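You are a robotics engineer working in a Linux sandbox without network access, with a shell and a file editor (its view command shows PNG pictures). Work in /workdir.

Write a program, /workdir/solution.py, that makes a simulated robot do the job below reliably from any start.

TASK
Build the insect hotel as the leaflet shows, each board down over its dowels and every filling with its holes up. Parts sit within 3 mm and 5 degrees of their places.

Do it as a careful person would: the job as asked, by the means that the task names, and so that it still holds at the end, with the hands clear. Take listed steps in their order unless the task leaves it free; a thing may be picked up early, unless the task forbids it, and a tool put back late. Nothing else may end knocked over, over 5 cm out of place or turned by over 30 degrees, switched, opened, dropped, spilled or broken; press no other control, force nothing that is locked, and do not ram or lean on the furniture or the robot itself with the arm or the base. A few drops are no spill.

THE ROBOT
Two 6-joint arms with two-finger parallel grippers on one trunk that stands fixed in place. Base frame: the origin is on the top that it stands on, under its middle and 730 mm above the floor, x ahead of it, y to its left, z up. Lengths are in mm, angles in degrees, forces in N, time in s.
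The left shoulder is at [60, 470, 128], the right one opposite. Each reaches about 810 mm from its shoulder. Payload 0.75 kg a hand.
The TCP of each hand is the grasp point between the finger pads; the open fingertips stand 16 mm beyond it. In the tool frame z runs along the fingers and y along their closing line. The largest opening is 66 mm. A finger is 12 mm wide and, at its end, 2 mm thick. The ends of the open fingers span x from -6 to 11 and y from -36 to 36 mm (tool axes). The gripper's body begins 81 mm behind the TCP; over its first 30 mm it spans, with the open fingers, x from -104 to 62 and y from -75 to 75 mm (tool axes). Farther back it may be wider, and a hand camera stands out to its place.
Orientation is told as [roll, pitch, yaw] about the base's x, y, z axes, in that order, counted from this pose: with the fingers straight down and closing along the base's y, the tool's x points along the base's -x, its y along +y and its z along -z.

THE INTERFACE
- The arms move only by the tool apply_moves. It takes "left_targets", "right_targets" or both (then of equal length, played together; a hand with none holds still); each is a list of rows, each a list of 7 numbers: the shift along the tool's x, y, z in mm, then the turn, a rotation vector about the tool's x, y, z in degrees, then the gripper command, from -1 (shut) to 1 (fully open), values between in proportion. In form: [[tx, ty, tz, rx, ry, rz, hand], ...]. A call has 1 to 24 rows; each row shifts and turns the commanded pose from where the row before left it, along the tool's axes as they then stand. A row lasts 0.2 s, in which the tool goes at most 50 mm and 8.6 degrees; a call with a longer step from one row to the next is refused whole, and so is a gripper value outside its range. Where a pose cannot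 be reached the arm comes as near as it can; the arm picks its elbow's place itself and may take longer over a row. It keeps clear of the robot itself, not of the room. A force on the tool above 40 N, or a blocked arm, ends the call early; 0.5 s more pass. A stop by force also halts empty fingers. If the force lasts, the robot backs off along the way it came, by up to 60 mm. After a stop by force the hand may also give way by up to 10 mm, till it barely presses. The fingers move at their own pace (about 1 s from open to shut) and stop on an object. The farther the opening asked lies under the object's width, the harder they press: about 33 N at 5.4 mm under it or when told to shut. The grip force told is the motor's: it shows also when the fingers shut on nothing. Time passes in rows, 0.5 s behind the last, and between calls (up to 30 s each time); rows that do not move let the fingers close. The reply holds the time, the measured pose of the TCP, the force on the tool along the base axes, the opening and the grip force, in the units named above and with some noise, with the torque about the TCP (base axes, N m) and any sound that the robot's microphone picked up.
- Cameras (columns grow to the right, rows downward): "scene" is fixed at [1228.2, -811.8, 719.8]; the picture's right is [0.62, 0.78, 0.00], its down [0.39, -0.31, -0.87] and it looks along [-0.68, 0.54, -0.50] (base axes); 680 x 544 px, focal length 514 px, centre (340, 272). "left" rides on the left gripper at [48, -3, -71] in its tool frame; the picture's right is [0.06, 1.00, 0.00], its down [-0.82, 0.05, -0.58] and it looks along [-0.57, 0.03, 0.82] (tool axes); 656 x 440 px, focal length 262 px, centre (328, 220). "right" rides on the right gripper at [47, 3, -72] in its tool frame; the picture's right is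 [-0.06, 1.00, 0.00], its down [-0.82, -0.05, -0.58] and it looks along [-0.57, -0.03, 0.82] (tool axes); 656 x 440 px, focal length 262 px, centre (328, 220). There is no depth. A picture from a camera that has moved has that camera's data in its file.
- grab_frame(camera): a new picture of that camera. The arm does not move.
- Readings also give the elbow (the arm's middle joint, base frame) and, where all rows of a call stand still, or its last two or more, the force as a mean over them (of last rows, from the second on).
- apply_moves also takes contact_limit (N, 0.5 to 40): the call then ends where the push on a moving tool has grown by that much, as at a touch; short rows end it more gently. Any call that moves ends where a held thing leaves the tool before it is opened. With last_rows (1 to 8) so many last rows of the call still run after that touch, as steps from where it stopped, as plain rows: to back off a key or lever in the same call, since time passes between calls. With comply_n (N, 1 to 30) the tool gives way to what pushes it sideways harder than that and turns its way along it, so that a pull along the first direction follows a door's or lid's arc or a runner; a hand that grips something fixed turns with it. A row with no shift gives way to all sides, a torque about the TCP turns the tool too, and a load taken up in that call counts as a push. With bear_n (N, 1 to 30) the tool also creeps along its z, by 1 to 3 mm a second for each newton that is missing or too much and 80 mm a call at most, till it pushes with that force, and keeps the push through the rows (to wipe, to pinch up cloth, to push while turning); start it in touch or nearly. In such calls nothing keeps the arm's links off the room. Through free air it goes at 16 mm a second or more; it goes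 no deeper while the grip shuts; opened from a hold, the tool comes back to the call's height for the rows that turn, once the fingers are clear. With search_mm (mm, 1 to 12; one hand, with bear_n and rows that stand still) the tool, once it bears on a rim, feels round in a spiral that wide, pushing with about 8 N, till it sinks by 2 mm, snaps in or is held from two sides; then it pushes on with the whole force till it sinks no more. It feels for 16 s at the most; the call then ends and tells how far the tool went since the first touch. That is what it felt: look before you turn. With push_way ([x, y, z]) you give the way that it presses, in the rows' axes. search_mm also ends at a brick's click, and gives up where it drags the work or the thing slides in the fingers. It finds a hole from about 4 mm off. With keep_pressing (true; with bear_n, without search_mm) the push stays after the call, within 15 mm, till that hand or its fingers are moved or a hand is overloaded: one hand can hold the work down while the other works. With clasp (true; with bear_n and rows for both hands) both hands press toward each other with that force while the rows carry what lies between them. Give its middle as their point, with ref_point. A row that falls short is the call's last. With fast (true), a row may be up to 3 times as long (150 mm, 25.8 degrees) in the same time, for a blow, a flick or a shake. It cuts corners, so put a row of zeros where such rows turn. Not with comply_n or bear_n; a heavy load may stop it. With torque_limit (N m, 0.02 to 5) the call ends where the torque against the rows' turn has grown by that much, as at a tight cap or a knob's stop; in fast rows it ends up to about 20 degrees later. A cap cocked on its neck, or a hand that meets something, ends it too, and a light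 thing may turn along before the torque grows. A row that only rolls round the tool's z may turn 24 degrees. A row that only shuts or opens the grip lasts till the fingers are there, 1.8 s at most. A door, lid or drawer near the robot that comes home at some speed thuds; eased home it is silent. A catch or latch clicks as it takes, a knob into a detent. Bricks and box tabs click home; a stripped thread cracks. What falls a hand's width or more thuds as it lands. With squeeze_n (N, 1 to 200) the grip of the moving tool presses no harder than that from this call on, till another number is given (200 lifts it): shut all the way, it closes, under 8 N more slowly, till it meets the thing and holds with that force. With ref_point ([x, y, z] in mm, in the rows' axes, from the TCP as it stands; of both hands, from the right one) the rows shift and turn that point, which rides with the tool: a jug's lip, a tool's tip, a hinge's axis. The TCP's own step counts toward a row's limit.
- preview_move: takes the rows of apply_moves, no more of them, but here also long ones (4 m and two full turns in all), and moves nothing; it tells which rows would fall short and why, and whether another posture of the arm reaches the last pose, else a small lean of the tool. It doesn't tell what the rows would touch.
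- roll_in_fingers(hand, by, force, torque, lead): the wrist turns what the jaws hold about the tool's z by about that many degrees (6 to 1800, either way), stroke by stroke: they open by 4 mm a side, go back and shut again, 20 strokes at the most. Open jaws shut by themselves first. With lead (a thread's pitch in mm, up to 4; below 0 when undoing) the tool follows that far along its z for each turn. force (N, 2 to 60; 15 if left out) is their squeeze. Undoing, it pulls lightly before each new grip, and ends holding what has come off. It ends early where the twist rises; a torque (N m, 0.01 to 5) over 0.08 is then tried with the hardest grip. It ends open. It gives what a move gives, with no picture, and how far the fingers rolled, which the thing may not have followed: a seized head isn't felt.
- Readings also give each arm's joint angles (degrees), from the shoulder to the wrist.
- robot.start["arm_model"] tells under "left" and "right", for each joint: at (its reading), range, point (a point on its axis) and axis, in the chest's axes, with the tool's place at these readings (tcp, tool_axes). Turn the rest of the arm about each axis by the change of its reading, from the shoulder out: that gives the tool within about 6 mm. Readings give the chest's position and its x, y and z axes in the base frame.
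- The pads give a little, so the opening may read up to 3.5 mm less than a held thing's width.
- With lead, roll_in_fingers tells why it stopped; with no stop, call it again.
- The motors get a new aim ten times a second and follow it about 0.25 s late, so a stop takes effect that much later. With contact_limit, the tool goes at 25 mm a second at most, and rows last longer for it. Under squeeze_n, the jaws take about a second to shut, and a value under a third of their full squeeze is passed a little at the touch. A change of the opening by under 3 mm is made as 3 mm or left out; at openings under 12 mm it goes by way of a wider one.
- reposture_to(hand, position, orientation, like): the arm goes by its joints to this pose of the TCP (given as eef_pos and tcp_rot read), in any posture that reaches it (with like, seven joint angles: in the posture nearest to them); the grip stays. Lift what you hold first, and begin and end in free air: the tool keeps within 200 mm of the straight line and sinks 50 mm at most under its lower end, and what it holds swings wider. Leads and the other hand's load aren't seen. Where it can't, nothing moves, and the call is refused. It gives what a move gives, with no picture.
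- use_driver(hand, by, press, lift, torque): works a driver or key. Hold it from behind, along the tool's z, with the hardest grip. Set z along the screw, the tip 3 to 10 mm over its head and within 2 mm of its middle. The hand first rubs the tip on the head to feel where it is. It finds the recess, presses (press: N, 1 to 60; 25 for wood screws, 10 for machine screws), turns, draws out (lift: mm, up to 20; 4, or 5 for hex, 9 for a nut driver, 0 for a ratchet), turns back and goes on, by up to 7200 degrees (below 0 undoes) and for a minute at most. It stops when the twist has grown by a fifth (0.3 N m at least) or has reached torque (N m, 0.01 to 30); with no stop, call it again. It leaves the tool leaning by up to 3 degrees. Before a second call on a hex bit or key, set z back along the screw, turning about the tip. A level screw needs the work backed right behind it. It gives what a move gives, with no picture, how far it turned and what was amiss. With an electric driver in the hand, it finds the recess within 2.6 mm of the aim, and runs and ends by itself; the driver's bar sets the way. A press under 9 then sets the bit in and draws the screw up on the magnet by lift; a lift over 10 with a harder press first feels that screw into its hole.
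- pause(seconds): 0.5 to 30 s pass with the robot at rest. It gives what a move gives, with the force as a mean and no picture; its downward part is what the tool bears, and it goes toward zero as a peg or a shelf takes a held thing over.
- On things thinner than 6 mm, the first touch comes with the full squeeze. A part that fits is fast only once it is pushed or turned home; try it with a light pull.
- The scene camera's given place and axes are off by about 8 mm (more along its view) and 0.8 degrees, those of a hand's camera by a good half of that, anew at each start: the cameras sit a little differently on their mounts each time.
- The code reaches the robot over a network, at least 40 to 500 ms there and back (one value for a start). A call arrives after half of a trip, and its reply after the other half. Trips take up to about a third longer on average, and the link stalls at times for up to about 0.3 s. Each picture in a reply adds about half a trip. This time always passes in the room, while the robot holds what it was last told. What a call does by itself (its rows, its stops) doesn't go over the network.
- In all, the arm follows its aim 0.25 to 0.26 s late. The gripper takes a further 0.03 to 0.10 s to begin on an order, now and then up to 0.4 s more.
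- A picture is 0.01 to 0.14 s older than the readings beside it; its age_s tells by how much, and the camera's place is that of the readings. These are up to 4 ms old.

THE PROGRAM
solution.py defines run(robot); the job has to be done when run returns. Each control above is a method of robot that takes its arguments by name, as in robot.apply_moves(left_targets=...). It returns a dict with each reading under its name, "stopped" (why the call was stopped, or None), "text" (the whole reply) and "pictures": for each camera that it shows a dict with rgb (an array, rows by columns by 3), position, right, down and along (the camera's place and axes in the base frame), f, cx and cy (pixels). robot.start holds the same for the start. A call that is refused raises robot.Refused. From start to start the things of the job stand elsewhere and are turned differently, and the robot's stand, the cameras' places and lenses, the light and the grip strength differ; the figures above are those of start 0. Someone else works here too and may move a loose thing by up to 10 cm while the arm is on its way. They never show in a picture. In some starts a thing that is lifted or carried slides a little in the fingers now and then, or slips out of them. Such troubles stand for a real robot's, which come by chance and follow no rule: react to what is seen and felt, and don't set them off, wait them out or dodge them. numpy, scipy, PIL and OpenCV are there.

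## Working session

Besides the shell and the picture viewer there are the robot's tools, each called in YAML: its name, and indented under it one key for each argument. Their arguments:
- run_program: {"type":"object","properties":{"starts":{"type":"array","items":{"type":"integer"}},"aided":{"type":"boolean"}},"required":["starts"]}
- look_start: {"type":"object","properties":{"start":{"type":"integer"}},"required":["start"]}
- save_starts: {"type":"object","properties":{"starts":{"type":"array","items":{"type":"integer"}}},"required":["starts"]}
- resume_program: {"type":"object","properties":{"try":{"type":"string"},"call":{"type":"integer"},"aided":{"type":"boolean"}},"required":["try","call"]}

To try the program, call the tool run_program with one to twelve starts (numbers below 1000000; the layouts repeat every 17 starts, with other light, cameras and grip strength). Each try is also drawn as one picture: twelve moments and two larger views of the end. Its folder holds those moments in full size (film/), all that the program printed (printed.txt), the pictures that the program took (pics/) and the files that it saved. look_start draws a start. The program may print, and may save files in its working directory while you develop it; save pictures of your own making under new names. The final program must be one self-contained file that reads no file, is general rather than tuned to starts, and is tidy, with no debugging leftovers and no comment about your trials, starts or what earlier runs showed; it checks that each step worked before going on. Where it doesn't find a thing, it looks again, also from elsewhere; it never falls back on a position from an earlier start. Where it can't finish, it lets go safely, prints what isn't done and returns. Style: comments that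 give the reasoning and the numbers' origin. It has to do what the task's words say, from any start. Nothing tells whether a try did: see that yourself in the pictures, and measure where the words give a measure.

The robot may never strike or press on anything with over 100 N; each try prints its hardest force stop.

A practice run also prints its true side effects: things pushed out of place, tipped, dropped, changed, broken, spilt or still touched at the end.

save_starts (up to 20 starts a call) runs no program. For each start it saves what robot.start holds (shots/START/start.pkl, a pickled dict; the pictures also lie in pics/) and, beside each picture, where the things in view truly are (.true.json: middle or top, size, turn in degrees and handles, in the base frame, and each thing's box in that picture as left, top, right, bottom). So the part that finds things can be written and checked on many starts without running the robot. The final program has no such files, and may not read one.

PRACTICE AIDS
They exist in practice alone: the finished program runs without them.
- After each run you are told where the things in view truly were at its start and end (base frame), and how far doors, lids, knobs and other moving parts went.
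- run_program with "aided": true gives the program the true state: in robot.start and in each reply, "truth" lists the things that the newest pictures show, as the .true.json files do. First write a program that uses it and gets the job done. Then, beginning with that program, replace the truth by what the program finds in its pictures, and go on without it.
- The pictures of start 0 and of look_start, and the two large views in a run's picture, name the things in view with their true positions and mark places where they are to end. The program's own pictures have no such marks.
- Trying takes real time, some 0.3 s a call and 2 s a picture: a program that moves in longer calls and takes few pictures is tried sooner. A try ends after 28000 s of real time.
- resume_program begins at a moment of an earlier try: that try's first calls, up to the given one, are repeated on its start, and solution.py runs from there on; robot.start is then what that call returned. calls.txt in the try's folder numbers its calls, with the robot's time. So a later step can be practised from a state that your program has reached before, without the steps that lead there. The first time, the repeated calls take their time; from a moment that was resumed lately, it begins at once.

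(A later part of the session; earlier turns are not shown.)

```bash
cd /workdir; sed -n 1,450p src/60_job.py
```

```text
# ---------------------------------------------------------------------------------------------
# The job
# ---------------------------------------------------------------------------------------------

class Job:
    def __init__(self, robot):
        self.robot = robot
        self.left, self.right = Arm(robot, 'left'), Arm(robot, 'right')
        self.arm = self.right       # the arm at work; the other one is parked
        self.hotel = self.leaflet = None
        self.mats, self.loose = [], []
        self.places = []            # of the two mats, and where the hotel stood at first
        self.bench = None           # the corners of what is known to be bench top
        self.built = []             # the parts that are in place, posed in the hotel's frame
        self.todo = list(range(len(GOALS)))
        self.lost = None            # where a part was last before it went missing
        self.leaflet_home = None    # set while the leaflet is pushed aside
        self.failures = 0           # of the step at hand

    def scene(self, *without):
        things = [self.hotel, self.leaflet, POST, *self.mats, *self.loose]
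        return [thing for thing in things if thing and thing not in without]

    def middle(self):
        return place(self.hotel.T, MIDDLE)

    # --- Getting to know the bench ---

    def high(self, arm, heading, radius=400):
        """A pose above everything on the bench, with the upper arm upright."""
        return tool(SHOULDER[arm.side] * [1, 1, 0] + rot('Z', heading) @ (radius, 0, 315), heading, -4)

    def park(self, arm):
        T = self.high(arm, 15 if arm is self.left else -15, 330)
        if norm(arm.T[:3, 3] - T[:3, 3]) > 50:
            arm.travel(T, self.scene(), rest=0)

    def use(self, arm):
        self.park(self.left if arm is self.right else self.right)
        self.arm = arm

    def sight(self, arm, shot):
        """The hotel as one picture shows it, in the form that calibrate takes."""
        view = arm.view(*shot)
        fit = refit(self.hotel, [view], self.scene(), (8, 8, 8, 2, 2, 2)) if self.hotel else find_base(view, (450, 0))
        if fit.share > 0.5 and fit.count > (100 if self.hotel else 300):
            return arm, shot[1], inv(view.T) @ fit.T, fit.info
        return None

    def prepare(self):
        """Finds the back board, learns from it how arms and cameras truly stand, and maps the bench."""
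        arms, shots, sightings = [self.right, self.left], [], []
        self.hotel = self.leaflet = None
        for arm in arms:
            arm.offsets = np.zeros(6)
            arm.rise(max(1, 330 - arm.T[2, 3]))
            for aside in np.array((0, -14, 14, -28, 28)) + wrap(5 * self.failures, 14):
                arm.travel(self.high(arm, arm.heading((450, 0)) + aside, 400 + wrap(37 * self.failures, 100)), [POST])
                shots.append((arm, arm.snap()))
                arm.fingers = fit_fingers(shots[-1][1][0], MOUNT[arm.side], arm.opening)
                arm.mount = inv(arm.fingers.T)
                arm.balance = colour_cast(arm.view(*shots[-1][1]), (450, 0))
                sighting = self.sight(*shots[-1])
                if sighting:
                    sightings.append(sighting)
                    break
            else:
                raise Trouble('the back board is not to be seen')
            self.park(arm)
        self.hotel = Thing(BARE, calibrate(arms, sightings, arm.pose_at(sighting[1]) @ arm.mount @ sighting[2]), 'hotel')
        picture = self.robot.grab_frame(camera='scene')['pictures']['scene']
        room = View(picture, camera_pose(picture))
        room.balance = colour_cast(room, self.middle())
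        views = [arm.view(*shot) for arm, shot in shots]
        T, score = find_leaflet(views + [room], pose(self.middle() - 170 * X), 300, 90)
        self.leaflet = Thing(LEAFLET, T, 'leaflet')
        for arm in arms[::-1]:
            # Views that differ in distance, direction and wrist angles tell the joints' offsets apart.
            for distance, swing, tilt, spin in ((330, 40, 10, 0), (200, 50, 25, 0), (170, 0, 35, 25), (200, -50, 25, 0),
                                                (330, -40, 10, 0), (300, 0, 40, -25)):
                T = arm.vantage(self.middle(), distance, self.scene() + self.clutter(), swing, tilt, spin)
                if T is not None:
                    arm.travel(T, self.scene() + self.clutter())
                    shots.append((arm, arm.snap()))
                    sightings += filter(None, [self.sight(*shots[-1])])
            # In the mean of the pictures the fingers stand out against an even ground.
            pictures = [shot[0] for owner, shot in shots if owner is arm]
            mean = dict(pictures[0], rgb=np.mean([picture['rgb'] for picture in pictures], 0))
            arm.fingers = fit_fingers(mean, MOUNT[arm.side], arm.opening)
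            self.hotel.T = calibrate(arms, sightings, self.hotel.T)
            if sum(owner is arm for owner, *_ in sightings) < 4:
                raise Trouble(f'the {arm.side} camera sees the back board too seldom')
            if arm is self.left:
                self.park(arm)
        views = [arm.view(*shot) for arm, shot in shots]
        self.places = spot_mats(views + [room], self.middle())
        self.leaflet.T = find_leaflet(views, self.leaflet.T, *((60, 6) if score > 12 else (300, 90)))[0]
        return True

    def clutter(self):
        """Stands in for parts that have not been found yet: none is higher than this slab."""
        return [Thing(Shape([prism(rectangle(2000, 2000), 0, 70, 'bench', step=2000)]), flat(0, 0, 0))]

    def missing(self, kinds):
        counts = Counter(GOALS[n][0] for n in self.todo if GOALS[n][0] in kinds)
        return counts - Counter(part.kind for part in self.loose)

    def search(self, centre, kinds, mat=None):
        """Looks over the bench round a place, from ever more sides, till no part of these kinds is missing."""
        arm, views = min(self.left, self.right, key=lambda arm: norm(centre - SHOULDER[arm.side])), []
        self.use(arm)
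        looks = [(-60, 110, -15), (-60, -110, 15), (70, -100, -30), (70, 100, 30), (-130, 0, 0), (140, 0, 0),
                 (0, 190, 40), (0, -190, -40), (-20, 30, 70), (-20, -30, -70)]
        for count, (beyond, aside, swing) in enumerate(looks, 1):
            target = centre * [1, 1, 0] + rot('Z', arm.heading(centre)) @ (beyond, aside, 30)
            T = arm.vantage(target, 330 if count < 9 else 250, self.scene() + self.clutter(), swing)
            if T is not None:
                arm.travel(T, self.scene() + self.clutter())
                views.append(arm.look())
            if count < 4 or count % 2 or not views:
                continue
            if mat is not None and (found := find_mat(views, centre, mat)):
                self.mats.append(found)
                mat, centre = None, found.T[:3, 3]
            for thing in self.mats:
                # The mats lie loose and may have been pushed.
                fit = refit(thing, views, self.scene(), (6, 6, 0.1, 0.01, 0.01, 2))
                if fit.share > 0.4 and fit.count > 100:
                    thing.T = fit.T
            # More pictures may tell better, so all parts there are read anew.
            near = [part for part in self.loose if part.kind in kinds and norm(part.T[:3, 3] - centre) < 260]
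            self.loose = [part for part in self.loose if part not in near]
            stances = [stance for stance in STANCES if stance.upright or stance.kind not in BOARDS or count > 6]
            for part in survey(views, self.missing(kinds), self.scene(), centre, 270, stances) + near:
                if self.missing(kinds)[part.kind] and all(overlap(part, other) < 4 for other in self.loose):
                    reading = Reading(part.kind, part.T, views, self.scene())
                    if reading.count < 25 or reading.share > 0.5:
                        self.loose.append(part)
            for kind in self.missing(kinds) if count > 4 and mat is None else ():
                self.loose += filter(None, [rummage(views, kind, self.scene(), centre)])
            if not self.missing(kinds):
                break
        for part in self.loose:
            # Reeds look alike at both ends. A bundle that has toppled off the mat lies with its top outward.
            if part.kind == 'reeds' and part.T[2, 2] < 0.5 and part.T[:3, 2] @ (part.T[:3, 3] - self.places[1]) < 0:
                part.T = part.T @ flips('reeds')[0]

    def explore(self):
        """Finds the parts on their mats."""
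        self.mats, self.places[2:] = [], [self.middle()]
        self.search(self.places[0], BOARDS, RACK)
        self.search(self.places[1], SIZES.keys() - BOARDS.keys(), TRAY)
        self.measure_bench()
        return True

    def measure_bench(self):
        """The two mats lie along the bench, which reaches at least as far as things and arms stand on it."""
        points = np.concatenate([place(thing.T, thing.shape.solids[0].points)[:, :2] for thing in self.scene()]
                                + [circle(100, 12, shoulder[:2]) for shoulder in SHOULDER.values()])
        axes = rot('Z', bearing(self.places[1] - self.places[0]))[:2, :2]
        self.bench = np.array(list(itertools.product(*np.sort(points @ axes, 0)[[0, -1]].T))) @ axes.T

    def find(self, kind):
        """Searches for a missing part: where the parts stood, at the hotel, then all round."""
        ring = [centre + np.r_[way, 0] for centre in self.places[:2] for way in circle(220, 4)]
        mats = self.places[:2] if kind in BOARDS else self.places[1::-1]
        for centre in mats + [self.middle()] + ring:
            self.search(centre, SIZES)
            if any(part.kind == kind for part in self.loose):
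                return
        raise Trouble(f'no {kind} is to be found')

    def locate(self, thing):
        """Finds the hotel or the leaflet anew."""
        centre = place(thing.T, thing.shape.solids[0].centre)
        for arm, distance, swing in itertools.product((self.arm, self.left, self.right), (300, 420), (0, 35, -35)):
            T = arm.vantage(centre, distance + 100 * (thing is self.leaflet), self.scene() + self.clutter(), swing)
            if T is None or self.arm.held:
                continue
            self.use(arm)
            arm.gap = WIDE
            arm.travel(T, self.scene() + self.clutter())
            if thing is self.leaflet:
                T, score = find_leaflet([arm.look()], thing.T, 130, 21)
                found = score > 12
            else:
                fit = hunt(thing, arm.look(), self.scene())
                T, found = fit.T, fit.share > 0.5 and fit.count > 40
            if found:
                thing.T = T
                return
        raise Trouble(f'the {thing.kind} is not to be found')

    # --- Taking and putting down ---

    def confirm(self, arm, part):
        """Looks at a part from either side, where it shows better than from over it; tells whether it is there."""
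        views = self.side_views(arm, place(part.T, part.shape.solids[0].centre), 210, self.scene(), 45)
        fit = refit(part, views, self.scene(), leeway(part.T, 5, 2.5, 8), 2, 0.4)
        if fit.share < 0.55 or fit.count < 25 or self.clashes(part, fit.T):
            return False
        part.T, part.faint = fit.T, True
        return True

    def forget(self, part):
        self.loose.remove(part)
        self.lost = part.T[:3, 3]

    def clashes(self, thing, T):
        return any(overlap(Thing(thing.shape, T), other) > 4.5 for other in self.loose if other is not thing)

    def review(self, arm, thing, neighbours):
        """Measures a thing, and if asked those next to it, from where the hand is now."""
        view = arm.look()
        if thing is self.leaflet:
            thing.T = find_leaflet([view], thing.T, 100, 6)[0]
            return
        lean = 0.7 if thing.kind not in SIZES or thing.kind in BOARDS and thing.T[2, 2] > 0.995 else 2.5
        fit = refit(thing, [view], self.scene(), leeway(thing.T, 4, lean, 3), 2, 0.4 * (thing in self.loose))
        if fit.count < 20 or fit.share < 0.45 and thing.faint:
            return
        if fit.share < 0.45 or self.clashes(thing, fit.T):
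            if thing in self.loose and (thing.faint or not self.confirm(arm, thing)):
                self.forget(thing)
            raise Trouble(f'the {thing.kind} does not show where it was')
        thing.T = fit.T
        if thing in self.loose:
            T = righted(Reading(thing.kind, fit.T, [view], self.scene(thing)), [view], self.scene(thing)).thing.T
            if T[:3, 2] @ fit.T[:3, 2] < 0.5:
                thing.T = T
                raise Trouble(f'the {thing.kind} has its holes elsewhere')
        for other in self.loose if neighbours else ():
            if other is not thing and norm(other.T[:3, 3] - thing.T[:3, 3]) < 110:
                fit = Fit(other, [view], self.scene(), leeway(other.T, 4, 1, 2))
                if fit.share > 0.6 and fit.count > 30:
                    other.T = fit.T

    def seize(self, arm, thing, grip, width, skew=np.eye(4)):
        """Shuts the fingers on a thing, with the tool at this pose in the thing's frame."""
        self.use(arm)
        T, way = thing.T @ grip @ skew, way_out(thing.T @ grip)
        # Where there is room, the fingers open wider.
        wide = min(open_for(width) + 24, WIDE)
        roomy = thing in self.loose and arm.clearance(arm.joints_for(T), self.scene(thing), wide) > 8
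        arm.gap = wide if roomy else open_for(width)
        top = max((place(thing.T, solid.points) @ way).max() for solid in thing.shape.solids)
        over = min(top - place(T, TIP) @ way, 35) + 8
        for far in (True, False):
            T = arm.above(T, over + 12 + 18 * far, way)
            # The camera looks ahead of the fingers, so for a wider view the hand draws back along them.
            options = [nudged(T, np.r_[-40 * Z, 0, 0, 0]), arm.above(T, 35)] * far + [T]
            arm.travel(next((T for T in options if arm.reaches(T, 4) and arm.clearance(arm.joints_for(T), self.scene()) > 10), T),
                       self.scene())
            self.review(arm, thing, far)
            T = thing.T @ grip @ skew
            if not arm.reaches(T, 6) or arm.clearance(arm.joints_for(T), self.scene()) < -2.5:
                raise Trouble(f'the {thing.kind} needs another grip')
        arm.settle(arm.above(T, over, way), *((1.2, 3) if arm.gap > width + 5 else (0.4, 5)))
        arm.slide(T, 8, tie=0.5)
        if arm.T[2, 3] < T[2, 3] + 7:
            arm.settle(T, 1.5, 2)
        if arm.T[2, 3] > T[2, 3] + 5:
            raise Trouble(f'a finger came down on something at the {thing.kind}')
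        # Reeds in a card sleeve are not to be crushed.
        arm.grip(0, squeeze_n=18 if thing.kind == 'reeds' else 200)
        if not max(width - 4.5, 1.5) < arm.opening < width + 3:
            if thing.faint:
                self.forget(thing)
            raise Trouble(f'the fingers missed the {thing.kind}')

    def take(self, arm, part, g, k):
        grips = GRIPS[part.kind]
        self.seize(arm, part, grips.T[g], grips.width[g], SKEWED[k])
        # The fingers centre and square the part; only the misses in their own plane remain.
        miss = offset(part.T @ grips.T[g] @ SKEWED[k], arm.T) * [1, 0, 1, 0, 1, 0]
        self.loose.remove(part)
        arm.held = Thing(IN_HAND[part.kind], inv(nudged(grips.T[g], miss)), part.kind)
        arm.rise(90)

    def watch(self, arm, spread):
        """Measures how the held part lies in the fingers; gives the picture, the part as it shows, and how well."""
        view, held = arm.look(), arm.held
        # It can slide and swing between the pads, but hardly move across them.
        normal, fits = abs(held.T[1, :3]), []
        for swing in (0, 10, -10, 20, -20, 32, -32):
            part = Thing(held.shape, arm.T @ twisted(held.T, np.r_[0, 0, 0, swing * Y], TIP - 7 * Z), held.kind)
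            fit = refit(part, [view], self.scene(), spread * np.r_[3 - 2 * normal, 1 + 3 * normal], 3 / spread, 0.4)
            fits.append((fit.worth - 4 * bool(swing), fit))
            if fits[0][1].share > (0.8 if spread == 1 else 0.6):
                break
        fit = max(fits, key=lambda f: f[0])[1]
        part.T, held.T = fit.T, inv(arm.T) @ fit.T
        return view, part, fit.share > 0.4 or fit.count < 25

    def let_go(self, arm):
        arm.relax()
        arm.grip(min(WIDE, arm.opening + 10))
        arm.held = None

    def rests(self, arm, part):
        """Poses in which a part can be put down, at some free and level places within easy reach."""
        floor = Floor(SHOULDER[arm.side], self.bench, [thing for thing in self.scene(part) if thing.kind != 'mat'], 5)
        on_mat = np.zeros(floor.room.shape, np.uint8)
        for mat in self.mats:
            floor.paint(on_mat, place(mat.T, mat.shape.foot))
        room = np.minimum(floor.room - 22, np.maximum(floor.distance(on_mat), floor.distance(1 - on_mat)) - 10)
        points = np.dstack([floor.plan.xy, MAT * on_mat])
        # Pine shows better against a mat than against the bench.
        worth = np.minimum(floor.room, 120) + 2 * np.minimum(room - SIZES[part.kind].max() / 2, 0) + 50 * on_mat
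        worth -= 0.2 * abs(norm(points - SHOULDER[arm.side] * [1, 1, 0], axis=2) - 450) + 0.08 * norm(points - self.middle(), axis=2)
        # Beside the trunk the arm would be in its own way.
        worth[(room < 25) | (norm(points, axis=2) < 270) | (points[..., 0] < 60)] = -np.inf
        rests, outline = [], SHAPES[part.kind].edges[::4, 0]
        for _ in range(5):
            x, y, z = points[np.unravel_index(worth.argmax(), worth.shape)]
            rests += [flat(x, y, yaw, z) @ rest for stance in STANCES if stance.kind == part.kind and np.isfinite(worth.max())
                      for rest in stance.rests for yaw in range(0, 360, 20)]
            worth[norm(floor.plan.xy - (x, y), axis=2) < 90] = -np.inf
        return np.reshape([T for T in rests if sample(room, floor.plan.cells(place(T, outline))).min() > 0], (-1, 4, 4))

    def set_down(self, arm, T):
        """Puts the held part down on the bench at this pose."""
        arm.travel(arm.above(T @ inv(arm.held.T), 70), self.scene())
        self.watch(arm, 1)
        arm.slide(shifted(T, 17 * Z) @ inv(arm.held.T))
        arm.settle(shifted(T, 15 * Z) @ inv(arm.held.T), 1.5, 2)
        arm.sink(32)
        part = Thing(SHAPES[arm.held.kind], shifted(T, [0, 0, (arm.T @ arm.held.T)[2, 3] - T[2, 3]]), arm.held.kind)
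        self.let_go(arm)
        self.loose.append(part)
        arm.rise(80, unit(Z - arm.T[:3, 2]))

    # --- Building ---

    def entry(self, kind, goal):
        """The small shift at which a part passes its neighbours with the most room, and how high they are."""
        edges = SHAPES[kind].edges[:, 0]
        rim = place(goal, np.r_[edges[edges[:, 2] < 1], SHAPES[kind].foot]) + 40 * Z
        near = [part for part in self.built if depth_in([part], rim).max() > -7]
        shifts = np.pad(Plan((0, 0), 4, 0.25).xy.reshape(-1, 1, 2), ((0, 0), (0, 0), (0, 1)))
        crowding = 0.03 * norm(shifts[:, 0], axis=1)
        for part in near:
            crowding += np.exp(depth_in([part], (rim + shifts).reshape(-1, 3)).reshape(len(shifts), -1).max(1) / 1.2)
        return shifts[crowding.argmin(), 0], max([SIZES[part.kind][2] for part in near], default=0)

    def track(self, view, hiding, anew=True):
        """Places the hotel by a picture in which these things may hide some of it.

        While the arm keeps its posture, the hotel can only slide; that helps where little of it shows.
        """
        things = self.scene() + hiding
        fit = refit(self.hotel, [view], things, (2, 2, 1.5, 0.4, 0.4, 0.7) if anew else (1.5, 1.5, 0.12, 0.06, 0.06, 0.6))
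        if fit.share < 0.6:
            other = hunt(self.hotel, view, things)
            if other.share * min(other.count, fit.count) > (fit.share + 0.08) * fit.count:
                fit = other
        if fit.share < 0.3:
            raise Trouble('the hotel is not where it was')
        self.hotel.T = fit.T

    def aim(self, arm, touched=False, anew=False):
        """Measures the held part and the hotel in one picture; gives the height of the part's foot over the floor."""
        view, part, seen = self.watch(arm, 1 if touched or anew else 0.2)
        if not seen:
            raise Trouble(f'the {part.kind} does not show in the fingers as it should')
        if anew:
            options = [np.eye(4), *flips(part.kind)]
            holes = np.array([hole_worth(Thing(SHAPES[part.kind], part.T @ flip), [view], []) for flip in options])
            if holes[0] <= 0 and holes.max() > holes[0] + 4:
                arm.held.T = arm.held.T @ options[holes.argmax()]
                raise Trouble(f'the {part.kind} has its holes elsewhere')
        self.track(view, [part], anew)
        return place(inv(self.hotel.T) @ part.T, part.shape.foot)[:, 2].max() - THICK

    def holding(self, arm, T, shift=0):
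        """The tool pose that brings the held part to this pose in the hotel's frame."""
        return self.hotel.T @ shifted(T, shift * np.ones(3)) @ inv(arm.held.T)

    def hover(self, arm, T, touched):
        """Takes the held part to a pose in the hotel's frame and measures anew; tells whether it got about there."""
        arm.slide(self.holding(arm, T))
        self.aim(arm, touched)
        foot = arm.held.shape.foot
        return norm(place(arm.T @ arm.held.T, foot) - place(self.hotel.T @ T, foot), axis=1).max() < 9

    def peck(self, arm, T, top, bottom):
        """Lowers the held part upright. The arm scatters by about as much as the fit allows, so it may take some tries."""
        for attempt in range(7):
            if not self.hover(arm, shifted(T, (top + 2) * Z), attempt > 0):
                break
            feel = rot('Z', 137.5 * attempt) @ X * 0.15 * max(attempt - 2, 0)
            arm.settle(self.holding(arm, T, top * Z + feel), 0.4, 4)
            if arm.sink(top - bottom, attempt) and self.aim(arm, touched=True) < bottom + 6:
                return True
        return False

    def guide(self, arm, goal):
        """The way to the walls that can guide the held part in, and its pose when it touches them.

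        That works best towards the robot, so in a cell that place is kept free till the last.
        """
        kind, shoulder = arm.held.kind, place(inv(self.hotel.T), SHOULDER[arm.side]) * [1, 1, 0]
        if kind == 'log':
            return 1.4 * Y, shifted(goal, 2.5 * Y)
        if kind in BOARDS:
            way = goal[:3, 0] * np.sign(goal[:3, 0] @ shoulder)
            return way, shifted(goal, way)
        cell = 33 * np.sign(goal[:3, 3]) * [1, 1, 0]
        free = [GOALS[n][1][:3, 3] for n in self.todo if GOALS[n][0] == kind and norm(GOALS[n][1][:3, 3] - cell) < 27]
        spot = min(free, key=lambda spot: norm(spot - shoulder))
        way = np.sign(spot - cell + 0.001 * (shoulder - cell)) * [1, 1, 0]
        return way, shifted(goal, spot - goal[:3, 3] + 0.5 * way)

    def lean_in(self, arm, goal, rim):
        """Starts the held part between walls of this height that leave it about a millimetre to spare.

        It dips in with one corner, is drawn against the walls there and rights itself as it goes down.
        """
        way, start = self.guide(arm, goal)
        foot = place(start, arm.held.shape.foot)
        corner, outward = foot[(foot @ way).argmax()], self.hotel.T[:3, :3] @ way

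        def at(height, lean, twist):
            T = twisted(start, np.r_[(rim + height) * Z - 2.5 * way, lean * np.cross(Z, way)], corner)
            return twisted(T, np.r_[0, 0, 0, 0, 0, twist])

        # A little wriggling of the wrist finds the right turn for what is square.
        square = arm.held.kind in ('block', 'brick')
        wriggles = 1.5 * square * np.outer((0, 0, 0, 0, 1, 1, -1, -1, 1, 1, -1, -1, 0), np.eye(6)[5])
        for attempt, twist in enumerate(square * np.array((0, 0, 0.8, -0.8))):
            if not self.hover(arm, at(6, 3.5, twist), attempt > 0):
                break
            arm.settle(self.holding(arm, at(2, 3.5, twist)), 0.8, 3)
            arm.sink(max((arm.T - self.holding(arm, at(-3.5, 3.5, twist)))[2, 3], 1))
            path = np.array([arm.joints_for(self.holding(arm, at(-3 - 1.2 * k, 3.5 - 0.3 * k, twist)))
                             for k in (0, 0, *range(11))])
            # The hotel would slide at some 1.5 N.
            arm.follow(path - path[0] + arm.q + arm.veer(3.2 * outward) + wriggles, rest=2, tie=0, push=0.3 * outward)
            if self.aim(arm, touched=True) < rim - 8:
                return True
            arm.relax()
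        return False

    def start_in(self, arm, goal):
        """Lowers the held part past its neighbours' rims, and a board then over its dowels; tells whether it went."""
        kind, hover = arm.held.kind, arm.above(self.holding(arm, goal, 64 * Z), 22)
        # From a little further back the camera sees much more of the hotel.
        back = shifted(hover, -45 * unit(hover[:3, 0] * [-1, -1, 0]))
```

```bash
cd /workdir; sed -n 451,910p src/60_job.py
```

```text
        arm.travel(back if arm.reaches(back) else hover, self.scene())
        self.aim(arm, anew=True)
        end = self.holding(arm, goal, let_go_height(kind) * Z)
        if not arm.reaches(end, 7) or arm.clearance(arm.joints_for(end), [self.hotel], arm.opening + 8) < -1.5:
            raise Trouble(f'the {kind} has slid too far in the fingers')
        arm.slide(arm.above(self.holding(arm, goal, 64 * Z), 14), 20, rest=0)
        aside, rim = self.entry(kind, goal)
        if kind in BETWEEN:
            passed = self.lean_in(arm, goal, rim)
        else:
            passed = not rim or self.peck(arm, shifted(goal, aside), rim + 3, 42)
        return passed and (kind not in BOARDS or self.peck(arm, goal, THICK + 3, 3))

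    def insert(self, arm, goal):
        """Puts the held part into the hotel. What won't go in is lifted out and measured afresh."""
        kind = arm.held.kind
        for _ in range(3):
            if self.start_in(arm, goal):
                break
            arm.relax()
            arm.rise(max(95 - (arm.T @ arm.held.T)[2, 3], 1))
        else:
            raise Trouble(f'the {kind} does not go in')
        lift = let_go_height(kind)
        while lift and arm.clearance(arm.joints_for(self.holding(arm, goal, (lift - 2) * Z)), [self.hotel], arm.opening + 10) > 0.5:
            lift -= 2
        # Bricks and reeds are pushed against their walls, to leave room for the next.
        corner = np.sign(goal[:3, 3] - 33 * np.sign(goal[:3, 3])) * [1, 1, 0] * (kind in ('brick', 'reeds'))
        if corner.any():
            arm.slide(self.holding(arm, goal, (lift + 12) * Z - corner), 6, tie=0)
        way = self.hotel.T[:3, :3] @ corner
        path = arm.line(arm.T, self.holding(arm, goal, (lift - 1.5) * Z), 6)
        arm.follow(path + arm.veer(1.5 * way), rest=2, tie=0, push=0.2 * way)
        self.let_go(arm)
        arm.rise(55)
        arm.gap = WIDE
        self.lost = self.middle()
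        if not self.check(arm, Thing(SHAPES[kind], goal, kind), 0.5):
            raise Trouble(f'the {kind} is not in its place')

    def side_views(self, arm, target, distance, things, angle):
        """Two views of a point, from either side so that heights tell."""
        views = []
        for swing in (angle, -angle):
            T = arm.vantage(target, distance, things, swing, 18)
            if T is not None:
                arm.travel(T, things)
                views.append(arm.look())
        return views

    def look_into(self, arm, point, distance, hiding, angle=55):
        """Side views of a point of the hotel, posed in its frame."""
        others = [Thing(part.shape, self.hotel.T @ part.T) for part in hiding]
        views = self.side_views(arm, place(self.hotel.T, point), distance, self.scene() + others, angle)
        for view in views:
            self.track(view, [Thing(part.shape, self.hotel.T @ part.T) for part in hiding])
            view.T = inv(self.hotel.T) @ view.T
        return views

    def measure(self, part, views):
        """Fits a part that is in the hotel; gives the fit, how far the part stands proud, and where it does."""
        rest = Thing(hotel_shape([other for other in self.built if other is not part]), np.eye(4))
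        fit = refit(Thing(BUILT_IN[part.kind], part.T, part.kind), views, [rest], (1.5, 1.5, 5, 1, 1, 1.5), 2,
                    0.4 * bool(BUILT_IN[part.kind].solids))
        top = place(fit.T, SHAPES[part.kind].foot * 0.6 + SIZES[part.kind][2] * Z)
        proud = top[:, 2] - THICK - SIZES[part.kind][2]
        return fit, proud.max(), place(self.hotel.T, top[proud > proud.max() - 1.5].mean(0))

    def check(self, arm, part, share):
        """Tells whether at least this share of a part shows in its place; if so, sees that it sits and counts it as built."""
        # The log's dark bark hardly shows against the shade in the gable.
        share *= 0.65 if part.kind == 'log' else 1
        for push in (5, 12, 20, None):
            for distance, angle in ((170, 55), (135, 25)):
                fit, proud, point = self.measure(part, self.look_into(arm, place(part.T, 50 * Z), distance, [part], angle))
                off = (place(fit.T, 35 * Z) - place(part.T, 35 * Z)) * [1, 1, 0]
                if fit.share > share + 0.05 and fit.count > 20 and norm(off) < 6:
                    break
            if fit.share < share or fit.count < 20:
                return False
            astray = part.kind == 'log' and abs(off[0]) > 1.8 and push
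            if proud < 2 and norm(off) < 6 and not astray:
                break
            if push is None or norm(off) > 6:
                self.loose.append(Thing(part.shape, self.hotel.T @ fit.T, part.kind))
                raise Trouble(f'the {part.kind} does not sit')
            if proud < 2:
                self.centre_log(arm, Thing(part.shape, self.hotel.T @ fit.T), off)
            else:
                self.poke(arm, point + 10 * Z, -10 * Z, -push * Z)
        if part.kind not in BOARDS:
            part.T = flat(*place(fit.T, 40 * Z)[:2], bearing(fit.T[:, 0]), THICK)
        self.built.append(part)
        self.todo.pop(0)
        self.hotel.shape, self.lost = hotel_shape(self.built), None
        return True

    def pointing(self, arm, point):
        """A tool pose in which the shut fingertips are at this point and the hand is clear of the hotel."""
        options = [(swing, tilt) for swing in range(-90, 91, 30) for tilt in range(0, 50, 5)]
        poses = np.array([tool(point, arm.heading(point) + swing, tilt) for swing, tilt in options])
        costs = arm.strain(poses) + arm.strain(shifted(poses, 30 * Z)) + abs(np.array(options)) @ (0.05, 0.2)
        for n in np.flatnonzero(np.isfinite(costs)):
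            costs[n] += 20 * max(4 - arm.clearance(arm.joints_for(poses[n]), self.scene(), 0), 0)
        return poses[costs.argmin()]

    def poke(self, arm, point, step, push, aside=np.zeros(3)):
        """Comes down to a point with the shut fingers and goes on by a step, or a little aside, pushing with a force."""
        T, arm.gap = self.pointing(arm, point), 0
        arm.travel(shifted(T, 30 * Z), self.scene())
        arm.slide(shifted(T, 3 * Z), 8)
        arm.settle(T, 1, 2)
        arm.follow(arm.line(arm.T, shifted(T, step), 5) + arm.veer(aside), rest=4, tie=0, push=push)
        arm.relax()
        arm.rise(50)
        arm.gap = WIDE

    def centre_log(self, arm, log, off):
        """Pushes the log out of one of the gable's two sharp corners, where alone it can be over 3 mm off."""
        corner = self.hotel.T[:3, :3] @ unit((np.sign(off[0]), -0.41, 0))
        point = place(log.T, 44 * Z) + 39 * corner
        gap = -depth_in([log], place(self.pointing(arm, point), hand_points(0))).max()
        self.poke(arm, point, 0 * Z, -0.3 * corner, -(gap + norm(off)) * corner)

    def inspect(self):
        """Looks the finished hotel over and presses down what has come up; tells whether all sits."""
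        self.use(self.worker())
        views = self.look_into(self.arm, MIDDLE + 50 * Z, 200, [])
        for part in self.built:
            fit, proud, point = self.measure(part, views)
            if fit.share > 0.6 and proud > 2.5:
                self.poke(self.arm, point + 10 * Z, -10 * Z, -12 * Z)
                return False
        return True

    # --- Dragging ---

    def drag(self, thing, path, handles):
        """Drags a thing along as much of a path as one grip allows; tells whether that was all of it."""
        holds, widths, costs = map(np.array, zip(*handles))
        costs = costs + self.jitter(len(costs))
        options, best = [], (np.inf,)
        for arm in (self.left, self.right):
            strain = arm.strain(path[:, None] @ holds, -1)
            for h, length in enumerate(np.isfinite(strain).cumprod(0).sum(0)):
                if length > 1:
                    options.append((costs[h] + strain[:length, h].max() - 30 * length, length, h, arm))
        for cost, length, h, arm in sorted(options, key=lambda option: option[0])[:150]:
            for clear in range(length + 1) if cost < best[0] else ():
                if clear == length or arm.clearance(arm.joints_for(path[clear] @ holds[h]), self.scene(thing), 30) < 10:
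                    if clear > 1:
                        best = min(best, (cost + 30 * (length - clear), clear, h, arm), key=lambda option: option[0])
                    break
        if len(best) == 1:
            raise Trouble(f'the {thing.kind} has no handle within reach')
        _, length, h, arm = best
        self.seize(arm, thing, holds[h], widths[h])
        hold, lead, opening = inv(thing.T) @ arm.T, np.zeros(6), arm.opening
        # The arm is soft, so it is led further by what it lags; it bears down a little, so as to lift nothing.
        for first in [*range(1, length, 2), length - 1]:
            poses = [shifted(T, (thing.T - path[0])[2, 3] * Z - Z) @ hold for T in path[first:min(first + 2, length)]]
            arm.follow([arm.joints_for(twisted(T, lead)) for T in poses], tie=0)
            lag = twist_to(arm.T, poses[-1])
            lead = np.clip(lead + 0.6 * lag * [1, 1, 0, 0, 0, 1], -30, 30)
            # A thing that twists in the fingers changes their opening; it is then taken anew.
            if abs(arm.opening - opening) > 1.2 or norm(lag[:2]) > 25:
                length = 0
                break
        end = arm.T @ inv(hold)
        thing.T = flat(*end[:2, 3], bearing(end[:, 0]), thing.T[2, 3])
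        self.let_go(arm)
        arm.rise(70, way_out(arm.T))
        self.locate(thing)
        return length == len(path)

    def route(self, thing, bound, exact=None):
        """The path to the pose that costs least, the way there included; None if it does not pay to move.

        bound gives a least cost for many poses at once, and exact the true cost of one.
        """
        others = self.scene(thing)
        if thing is self.hotel and self.leaflet_home is not None:
            others.append(Thing(LEAFLET, self.leaflet_home))
        outline, centre = (BASE_OUTLINE, MIDDLE) if thing is self.hotel else (np.array(FOOTPRINT), np.array([-95, 0, 0]))
        # Two round dowels carry little torque, so turning is left till there is a wall to hold.
        turning = 14 if self.built else 350
        poses, costs, before = Floor(place(thing.T, centre), self.bench, others, 45).routes(thing.T, outline, turning)
        ends = np.isfinite(costs)
        here = np.flatnonzero(ends & (before < 0))[0]
        totals = np.full(len(costs), np.inf)
        totals[ends] = costs[ends] + bound(poses[ends])
        best = (costs[here] + exact(poses[here]) if exact else totals[here]) - 120, here
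        for _ in range(25):
            end = totals.argmin()
            if totals[end] >= best[0] - 30:
                break
            best = min(best, (costs[end] + exact(poses[end]) if exact else totals[end], end))
            totals[norm(place(poses[end], outline[0].tolist() + [0]) - poses[:, :3] @ np.r_[outline[0], 0, 1], axis=1)
                   + norm(poses[:, :3, 3] - poses[end, :3, 3], axis=1) < 45] = np.inf
        path = [best[1]]
        while before[path[-1]] >= 0:
            path.append(before[path[-1]])
        if len(path) == 1:
            return None
        # The grid's steps are smoothed by a running mean.
        steps = np.c_[poses[path[::-1], :2] @ np.r_[centre, 1], np.unwrap(bearing(poses[path[::-1], :, 0].T), period=360)]
        steps[1:-1] = (steps[:-2] + steps[1:-1] + steps[2:]) / 3
        return np.array([flat(*step, thing.T[2, 3]) @ pose(-centre) for step in steps])

    def hotel_route(self, arm):
        """Where to drag the hotel so that this arm can put in as many as may be of the next parts."""
        numbers = [n for n in self.todo if (n < len(WALLS)) == (self.todo[0] < len(WALLS))]
        shoulder = SHOULDER[arm.side] * [1, 1, 0]

        def total(costs):
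            stuck = np.maximum.accumulate(np.isinf(costs))
            return np.where(stuck, 250, 4 * costs).sum(0) + 5000 * stuck[0]

        def farther(poses):
            """A drag ends up to 12 mm short."""
            poses = poses.copy()
            poses[..., :3, 3] += 12 * unit(poses[..., :3, 3] - shoulder)
            return poses

        def bound(poses):
            # Only the distance from the shoulder and the turn against that direction matter.
            away = poses[:, :3, 3] - shoulder
            polar = np.c_[norm(away, axis=1) / 8, wrap(bearing(poses[:, :, 0].T) - bearing(away.T)) / 7.5].round()
            _, first, index = np.unique(polar, axis=0, return_index=True, return_inverse=True)
            costs = []
            for n in numbers:
                kind, goal = GOALS[n]
                fit = fitting_grips(n)
                strain = put_strain(arm, kind, farther(poses[first])[:, None] @ goal @ GRIPS[kind].T[fit])
                costs.append((strain + GRIPS[kind].cost[fit]).min(1))
            return total(np.array(costs))[index.ravel()]

        def exact(T):
            T, things = farther(T), self.scene(self.hotel)
            return total(np.array([(put_costs(arm, n, T, things) + GRIPS[GOALS[n][0]].cost).min() for n in numbers]))

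        return self.route(self.hotel, bound, exact)

    def bring_hotel(self):
        path = self.hotel_route(self.worker())
        return path is None or self.drag(self.hotel, path, hotel_handles(self.built))

    def leaflet_route(self):
        """Where to push the leaflet if it stands in the way of the left upper arm, which lies low when it reaches far."""
        shoulder = SHOULDER['left'][:2]
        ways = unit([point[:2] - shoulder for point in [self.places[2]] + [part.T[:3, 3] for part in self.loose]])
        arm = np.concatenate([shoulder + reach * ways for reach in range(100, 341, 40)])
        edge = np.array([np.r_[y * Y + 300 * LEAN, 1] for y in range(-210, 211, 35)])

        def room(poses):
            return KDTree(arm).query(np.swapaxes(poses[..., :2, :] @ edge.T, -1, -2))[0].min(-1)

        if room(self.leaflet.T) < 60:
            return self.route(self.leaflet, lambda poses: 30 * np.maximum(95 - room(poses), 0))
        return None

    def clear_leaflet(self):
        path = self.leaflet_route()
        if path is not None:
            self.leaflet_home = self.leaflet.T if self.leaflet_home is None else self.leaflet_home
            self.drag(self.leaflet, path, leaflet_handles())
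        return path is None

    def return_leaflet(self):
        def astray(poses):
            corners = np.c_[FOOTPRINT, np.zeros(4), np.ones(4)].T
            return norm((poses - self.leaflet_home)[..., :2, :] @ corners, axis=-2).max(-1)

        if self.leaflet_home is None or astray(self.leaflet.T) < 28:
            self.leaflet_home = None
            return True
        path = self.route(self.leaflet, lambda poses: 30 * astray(poses))
        if path is None:
            raise Trouble('the way back is barred for the leaflet')
        self.drag(self.leaflet, path, leaflet_handles())
        return False

    # --- The steps ---

    def jitter(self, count):
        """After a failure the costs are shaken, so that the next try goes another way."""
        return np.random.default_rng(self.failures).uniform(0, 8 * self.failures, count)

    def worker(self):
        """The boards stand on the robot's right, the fillings on its left."""
        return self.right if len(self.built) < len(WALLS) else self.left

    def planner(self, arm, part, goal, at_goal, *without):
        return Planner(arm, part, goal, at_goal, self.rests(arm, part), self.scene(part, *without), self.jitter)

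    def next_move(self, arm):
        """The best move towards the next goal, or None if the part has only been stirred."""
        n = self.todo[0]
        kind, goal = GOALS[n]
        if self.failures % 4 == 3 or np.isinf(put_costs(arm, n, self.hotel.T, self.scene(self.hotel))).all():
            self.bring_hotel()
        at_goal = put_costs(arm, n, self.hotel.T, self.scene(self.hotel))
        if np.isinf(at_goal).all():
            raise Trouble(f'the place of the {kind} is out of reach')
        parts = [part for part in self.loose if part.kind == kind]
        # One that is stuck in the hotel has to come out before another goes in.
        parts = [part for part in parts if self.on_hotel(part)] or parts
        at_goal += self.jitter(len(at_goal))
        moves = list(filter(None, (self.planner(arm, part, self.hotel.T @ goal, at_goal).first_move() for part in parts)))
        return min(moves, key=lambda move: move.cost) if moves else self.make_way(parts[self.failures % len(parts)])

    def on_hotel(self, part):
        return depth_in([self.hotel], place(part.T, part.shape.edges[:, 0]) * [1, 1, 0] + THICK / 2 * Z).max() > 3

    def move_aside(self, part, *without):
        """A move by either arm that puts a part down somewhere else, as if these things were not there; or None."""
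        anyhow = np.zeros(len(GRIPS[part.kind].T))
        arms = sorted((self.left, self.right), key=lambda arm: arm is not self.worker())
        return next(filter(None, (self.planner(arm, part, np.eye(4), anyhow, *without).cheapest(part.T, 1) for arm in arms)), None)

    def make_way(self, part):
        """For a part that is hard to get at, a move of it or of a neighbour that hinders. Failing that, it is stirred."""
        self.failures += 1
        move = self.move_aside(part)
        near = sorted(self.loose, key=lambda other: norm(other.T[:3, 3] - part.T[:3, 3]))[5:0:-1]
        if not move and self.move_aside(part, *near):
            for other in near:
                rest = [thing for thing in near if thing is not other]
                near = rest if self.move_aside(part, *rest) else near
            move = next(filter(None, map(self.move_aside, near)), None)
        return move or self.stir(part)

    def stir(self, part):
        """Draws a part some way towards free room and easy reach, with the shut fingertips on top of it."""
        centre = place(part.T, part.shape.solids[0].centre)
        arm = min(self.left, self.right, key=lambda arm: norm(centre - SHOULDER[arm.side]))
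        others = [thing for thing in self.scene(part) if thing.kind != 'mat']
        steps = np.pad(circle(50, 16), ((0, 0), (0, 1)))
        costs = self.jitter(16) + 0.5 * abs(norm(centre + steps - SHOULDER[arm.side], axis=1) - 430)
        for share in (0.2, 0.6, 1):
            costs += [max(overlap(Thing(part.shape, shifted(part.T, share * step)), o) for o in others) for step in steps]
        step, line = steps[costs.argmin()], centre + np.outer(range(80), Z)
        self.use(arm)
        self.poke(arm, line[depth_in([part], line) < 0][0], step - 2 * Z, unit(step) - 4 * Z)
        self.forget(part)

    def advance(self):
        """Makes one move towards the next goal; tells whether its part is built in."""
        kind, arm = GOALS[self.todo[0]][0], self.worker()
        if kind not in BOARDS:
            # Of like fillings the farthest comes first.
            like = [n for n in self.todo if GOALS[n][0] == kind]
            self.todo[:len(like)] = sorted(like, key=lambda n: -norm((self.hotel.T @ GOALS[n][1])[:3, 3] - SHOULDER[arm.side]))
        if self.lost is not None and norm((self.lost - self.middle())[:2]) < 150:
            # What has slipped out of the fingers over the hotel may have fallen into its place.
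            self.use(arm)
            if self.check(arm, Thing(SHAPES[kind], GOALS[self.todo[0]][1], kind), 0.62):
                return True
        if self.lost is not None:
            self.search(self.lost, SIZES)
            self.lost = None
        if not any(part.kind == kind for part in self.loose):
            self.find(kind)
        move = self.next_move(arm)
        if not move:
            return False
        self.take(move.arm, move.part, move.grip, move.skew)
        if move.last:
            self.insert(arm, inv(self.hotel.T) @ move.T)
        else:
            self.set_down(move.arm, move.T)
        return move.last

    def lay_aside(self, arm):
        """Puts the held part down at a free spot, upright if that can be done."""
        rests = self.rests(arm, arm.held)
        holds = rests @ inv(arm.held.T)
        costs = rest_costs(arm, rests, holds) + self.jitter(len(rests))
        for n in np.argsort(costs)[:np.isfinite(costs).sum()]:
            if arm.clearance(arm.joints_for(holds[n]), self.scene()) > 1:
                return self.set_down(arm, rests[n])
        raise Trouble('there is nowhere to put the part down')

    def free_hand(self):
        """Gets the hand empty and well above everything."""
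        arm = self.arm
        if arm.held and arm.opening < abs(arm.held.T[1, :3]) @ SIZES[arm.held.kind] / 2:
            arm.held, self.lost = None, arm.T[:3, 3]
        if not arm.held and arm.gap == 0:
            self.let_go(arm)
        if arm.T[2, 3] < 190:
            arm.rise(190 - arm.T[2, 3])
        if arm.held:
            self.lay_aside(arm)
        arm.gap = WIDE
        return True

    def recover(self):
        self.free_hand()
        if self.places:
            self.locate(self.hotel)

    def persist(self, step):
        """Repeats a step till it tells that it is done; after trouble, from a clean state."""
        self.failures, trouble = 0, None
        for _ in range(24):
            try:
                if trouble:
                    self.recover()
                trouble = None
                if step():
                    return
            except SETBACKS as error:
                print(f'Setback with {len(self.built)} parts built in: {error}')
                self.failures, trouble = self.failures + 1, error
        raise trouble or Trouble('the step does not come to an end')

    def build(self):
        if self.bench is None:
            self.persist(self.prepare)
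            self.persist(self.explore)
        while len(self.built) < len(GOALS):
            if len(self.built) == len(WALLS):
                self.persist(self.clear_leaflet)
            if len(self.built) in (0, 1, len(WALLS)):
                self.persist(self.bring_hotel)
            self.persist(self.advance)
        self.persist(self.inspect)

    def finish(self):
        """Frees the hands, puts the leaflet back and parks the arms; gives what could not be done."""
        faults = []
        for step in (self.free_hand, self.return_leaflet, self.withdraw):
            try:
                self.persist(step)
            except SETBACKS as error:
                faults.append(f'{step.__name__.replace("_", " ")}: {error}')
        return faults

    def withdraw(self):
        self.park(self.left)
        self.park(self.right)
        return True


def run(robot):
    job, faults = Job(robot), []
    try:
        job.build()
    except SETBACKS as error:
        faults.append(f'{error}; not built in: {", ".join(GOALS[n][0] for n in job.todo) or "none"}')
    faults += job.finish()
    print('Not done: ' + '; '.join(faults) if faults else 'The insect hotel is built.')
```

```bash
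cd /workdir; cat w/lib.py; cat w/ed.py; cat w/show.py; cat runs/034_start43/printed.txt | head -30; ls runs/034_start43 | tr '\n' ' '
```

```text
import sys,pickle,glob,time; sys.path.insert(0,'/workdir/w')
for f in sorted(glob.glob('/workdir/src/*.py')): exec(compile(open(f).read(),f,'exec'))
import show
np.set_printoptions(suppress=True,precision=2,linewidth=170)
def overlay(v,things,others=(),gam=1.0):
    im=np.clip(255*(v.rgb/255)**gam,0,255).astype('u1').copy();im[v.hidden>0]//=2
    for t in things:
        P,uv,ac,ch=v.marks(t,[o for o in [*things,*others] if o is not t])
        if len(P):
            d,ok=v.seek(uv,ac,ch,2);ok=ok>.8
            for u,g in zip(uv,ok&(abs(d)<1)): cv2.circle(im,tuple((u*16).round().astype(int)),12,(0,255,0) if g else (255,0,255),-1,cv2.LINE_AA,4)
    return im
import json,os
from PIL import Image
class Spy: pass
def loadck(p):
    import types
    class U(pickle.Unpickler):
        def find_class(s,m,n):
            return globals()[n] if n in globals() and not m.startswith(('numpy','scipy','builtins')) else super().find_class(m,n)
    return U(open(p,'rb')).load()
def runviews(d,job=None):
    S=pickle.load(open(d+'/shots.pk','rb'));P=sorted((f for f in glob.glob(d+'/pics/*.png') if 'scene' not in f and '/000_' not in f),key=lambda f:int(f.split('/')[-1].split('_')[0]))[-len(S):]
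    index={r[0]:(r,f) for r,f in zip(S,P)}
    class Lazy(dict):
        def __getitem__(s,n):
            (n,side,q,op,T,mount,bal),f=index[n]
            j=json.load(open(f[:-3]+'json'));pic=dict(rgb=np.array(Image.open(f).convert('RGB')),f=j.get('f',261.7),cx=328,cy=220)
            if job: a=getattr(job,side);T=a.pose_at(q);mount=a.mount;bal=a.balance
            v=View(pic,T@mount,bal)
            for hull in FINGER_HULLS:
                for p in both_fingers(hull,op): v.hide(place(T,p))
            v.side=side;v.tool=T;v.opening=op;v.q=q;return v
        def items(s): return [(n,s[n]) for n in index]
        def values(s): return [s[n] for n in index]
    return Lazy.fromkeys(index) if False else (lambda d:(d.update(dict.fromkeys(index)),d)[1])(Lazy())
def truth(s):
    L=json.load(open(f'/workdir/shots/{s%17}/pics/000_scene.true.json'));return L if isinstance(L,list) else L['things']
BW={'side':2,'cross':2,'divider':2,'ceiling':1,'long roof':1,'short roof':1};FW=dict(block=2,brick=2,reeds=4,log=1)
def tell(found,s):
    L=truth(s)
    for t in found:
        c=place(t.T,SIZES[t.kind][2]/2*Z);m=min(L,key=lambda l:norm(l['centre']-c));d=c-m['centre']
        print(f"  {t.kind:10s}",c.round(),'tilt',round(np.degrees(np.arccos(t.T[2,2]))),np.round(t.score,2),(m['name'],d.round().tolist(),m['tilt']) if norm(d)<30 else '-')
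LAY=[0,1,2,3,4,6,7,8,9,10,11,12,13,14,15,16]
def rundir(s): return f"/workdir/runs/{'014' if s<9 else '015'}_start{s}"
def layout(s): return loadck(sorted(glob.glob(rundir(s)+'/ck*.pk'))[-1])
def topdown(job,extra=(),sc=0.36):
    im=np.full((int(900*sc),int(1150*sc),3),235,'u1');px=lambda p:(np.c_[575-p[:,1],800-p[:,0]]*sc).round().astype('i4')
    col=lambda t:tuple(int(c) for c in (lambda g:(np.exp(g+t[0]),np.exp(g),np.exp(g-t[1])))(t[2]/0.3))
    for t in [*job.mats,job.leaflet,POST,job.hotel,*job.loose]:
        if t:
          for so in t.shape.solids: h=cv2.convexHull(px(place(t.T,so.points)));cv2.fillConvexPoly(im,h,col(so.tints[np.argmax(so.planes[:,2])]));cv2.polylines(im,[h],True,(0,0,0))
    for P,c in extra: cv2.polylines(im,[px(np.array(P))],True,c)
    for sh in SHOULDER.values(): cv2.circle(im,tuple(px(sh[None])[0]),int(100*sc),(0,0,0));cv2.circle(im,tuple(px(sh[None])[0]),int(575*sc),(150,150,255))
    return im
Thing.faint=False
_loadck=loadck
def loadck(p):
    job=_loadck(p)
    for t in [job.hotel,job.leaflet,*job.mats,*job.loose,*job.built]:
        if t and not hasattr(t.shape,'extent'): t.shape.extent=max([norm(s.points,axis=1).max() for s in t.shape.solids],default=0)
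    return job
def sub(f,a,b):
    f='/workdir/src/'+{'J':'60_job','P':'55_plan','M':'50_move','F':'40_find','V':'30_vision','K':'35_parts','A':'20_arm','G':'10_geom'}.get(f,f)+'.py'
    s=open(f).read();assert s.count(a)==1,(f,s.count(a),a);open(f,'w').write(s.replace(a,b))
def between(f,a,b,new):
    f='/workdir/src/'+{'J':'60_job','P':'55_plan','M':'50_move','F':'40_find','V':'30_vision','K':'35_parts','A':'20_arm','G':'10_geom'}.get(f,f)+'.py'
    s=open(f).read();assert s.count(a)==1,(f,s.count(a),a);i=s.index(a);j=s.index(b,i+1) if b else len(s);open(f,'w').write(s[:i]+new+s[j:])
import sys,pickle,numpy as np,cv2
from PIL import Image
def load(f):
    if f.endswith('.pkl'):
        d=pickle.load(open(f,'rb')); return list(d['pictures'].values())[0]['rgb']
    return np.array(Image.open(f).convert('RGB'))
def tile(ims,cols=2,sc=1.0,out='/workdir/w/v.png',labels=None):
    ims=[cv2.resize(i,None,fx=sc,fy=sc,interpolation=cv2.INTER_CUBIC if sc>=1 else cv2.INTER_AREA) for i in ims]
    h=max(i.shape[0] for i in ims);w=max(i.shape[1] for i in ims)
    rows=(len(ims)+cols-1)//cols
    o=np.zeros((rows*h,cols*w,3),np.uint8)
    for k,i in enumerate(ims):
        i=i.copy()
        if labels: cv2.putText(i,str(labels[k]),(4,16),0,0.5,(255,255,0),1)
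        o[k//cols*h:k//cols*h+i.shape[0],k%cols*w:k%cols*w+i.shape[1]]=i
    Image.fromarray(o).save(out)
if __name__=='__main__':
    cols=int(sys.argv[1]);sc=float(sys.argv[2]);F=sys.argv[3:]
    tile([load(f) for f in F],cols,sc,labels=[f.split('/')[-1] for f in F])
found 18 {} 2
Setback with 18 parts built in: the leaflet needs another grip [913]
Setback with 18 parts built in: the hotel is not to be found [950]
Setback with 18 parts built in: the hotel is not to be found [988]
Setback with 18 parts built in: the hotel is not to be found [1026]
Setback with 18 parts built in: the hotel is not to be found [1064]
Setback with 18 parts built in: the hotel is not to be found [1102]
Setback with 18 parts built in: the hotel is not to be found [1140]
Setback with 18 parts built in: the hotel is not to be found [1178]
Setback with 18 parts built in: the hotel is not to be found [1216]
Setback with 18 parts built in: the hotel is not to be found [1254]
Setback with 18 parts built in: the hotel is not to be found [1292]
Setback with 18 parts built in: the hotel is not to be found [1330]
Setback with 18 parts built in: the hotel is not to be found [1368]
Setback with 18 parts built in: the hotel is not to be found [1406]
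Setback with 18 parts built in: the hotel is not to be found [1444]
Setback with 18 parts built in: the hotel is not to be found [1482]
Setback with 18 parts built in: the hotel is not to be found [1520]
Setback with 18 parts built in: the hotel is not to be found [1558]
Setback with 18 parts built in: the hotel is not to be found [1596]
Setback with 18 parts built in: the hotel is not to be found [1634]
Setback with 18 parts built in: the hotel is not to be found [1672]
Setback with 18 parts built in: the hotel is not to be found [1710]
HALT in finish
calls.txt ck0034.pk ck0042.pk ck0051.pk ck0082.pk ck0102.pk ck0274.pk ck0312.pk ck0353.pk ck0398.pk ck0435.pk ck0482.pk ck0520.pk ck0598.pk ck0614.pk ck0629.pk ck0656.pk ck0682.pk ck0710.pk ck0737.pk ck0765.pk ck0796.pk ck0825.pk ck0848.pk ck0877.pk ck0906.pk ck0910.pk ck0911.pk ck0913.pk ck0950.pk ck0988.pk ck1026.pk ck1064.pk ck1102.pk ck1140.pk ck1178.pk ck1216.pk ck1254.pk ck1292.pk ck1330.pk ck1368.pk ck1406.pk ck1444.pk ck1482.pk ck1520.pk ck1558.pk ck1596.pk ck1634.pk ck1672.pk film film.png log.txt ov pics printed.txt shots.pk solution.py 
```

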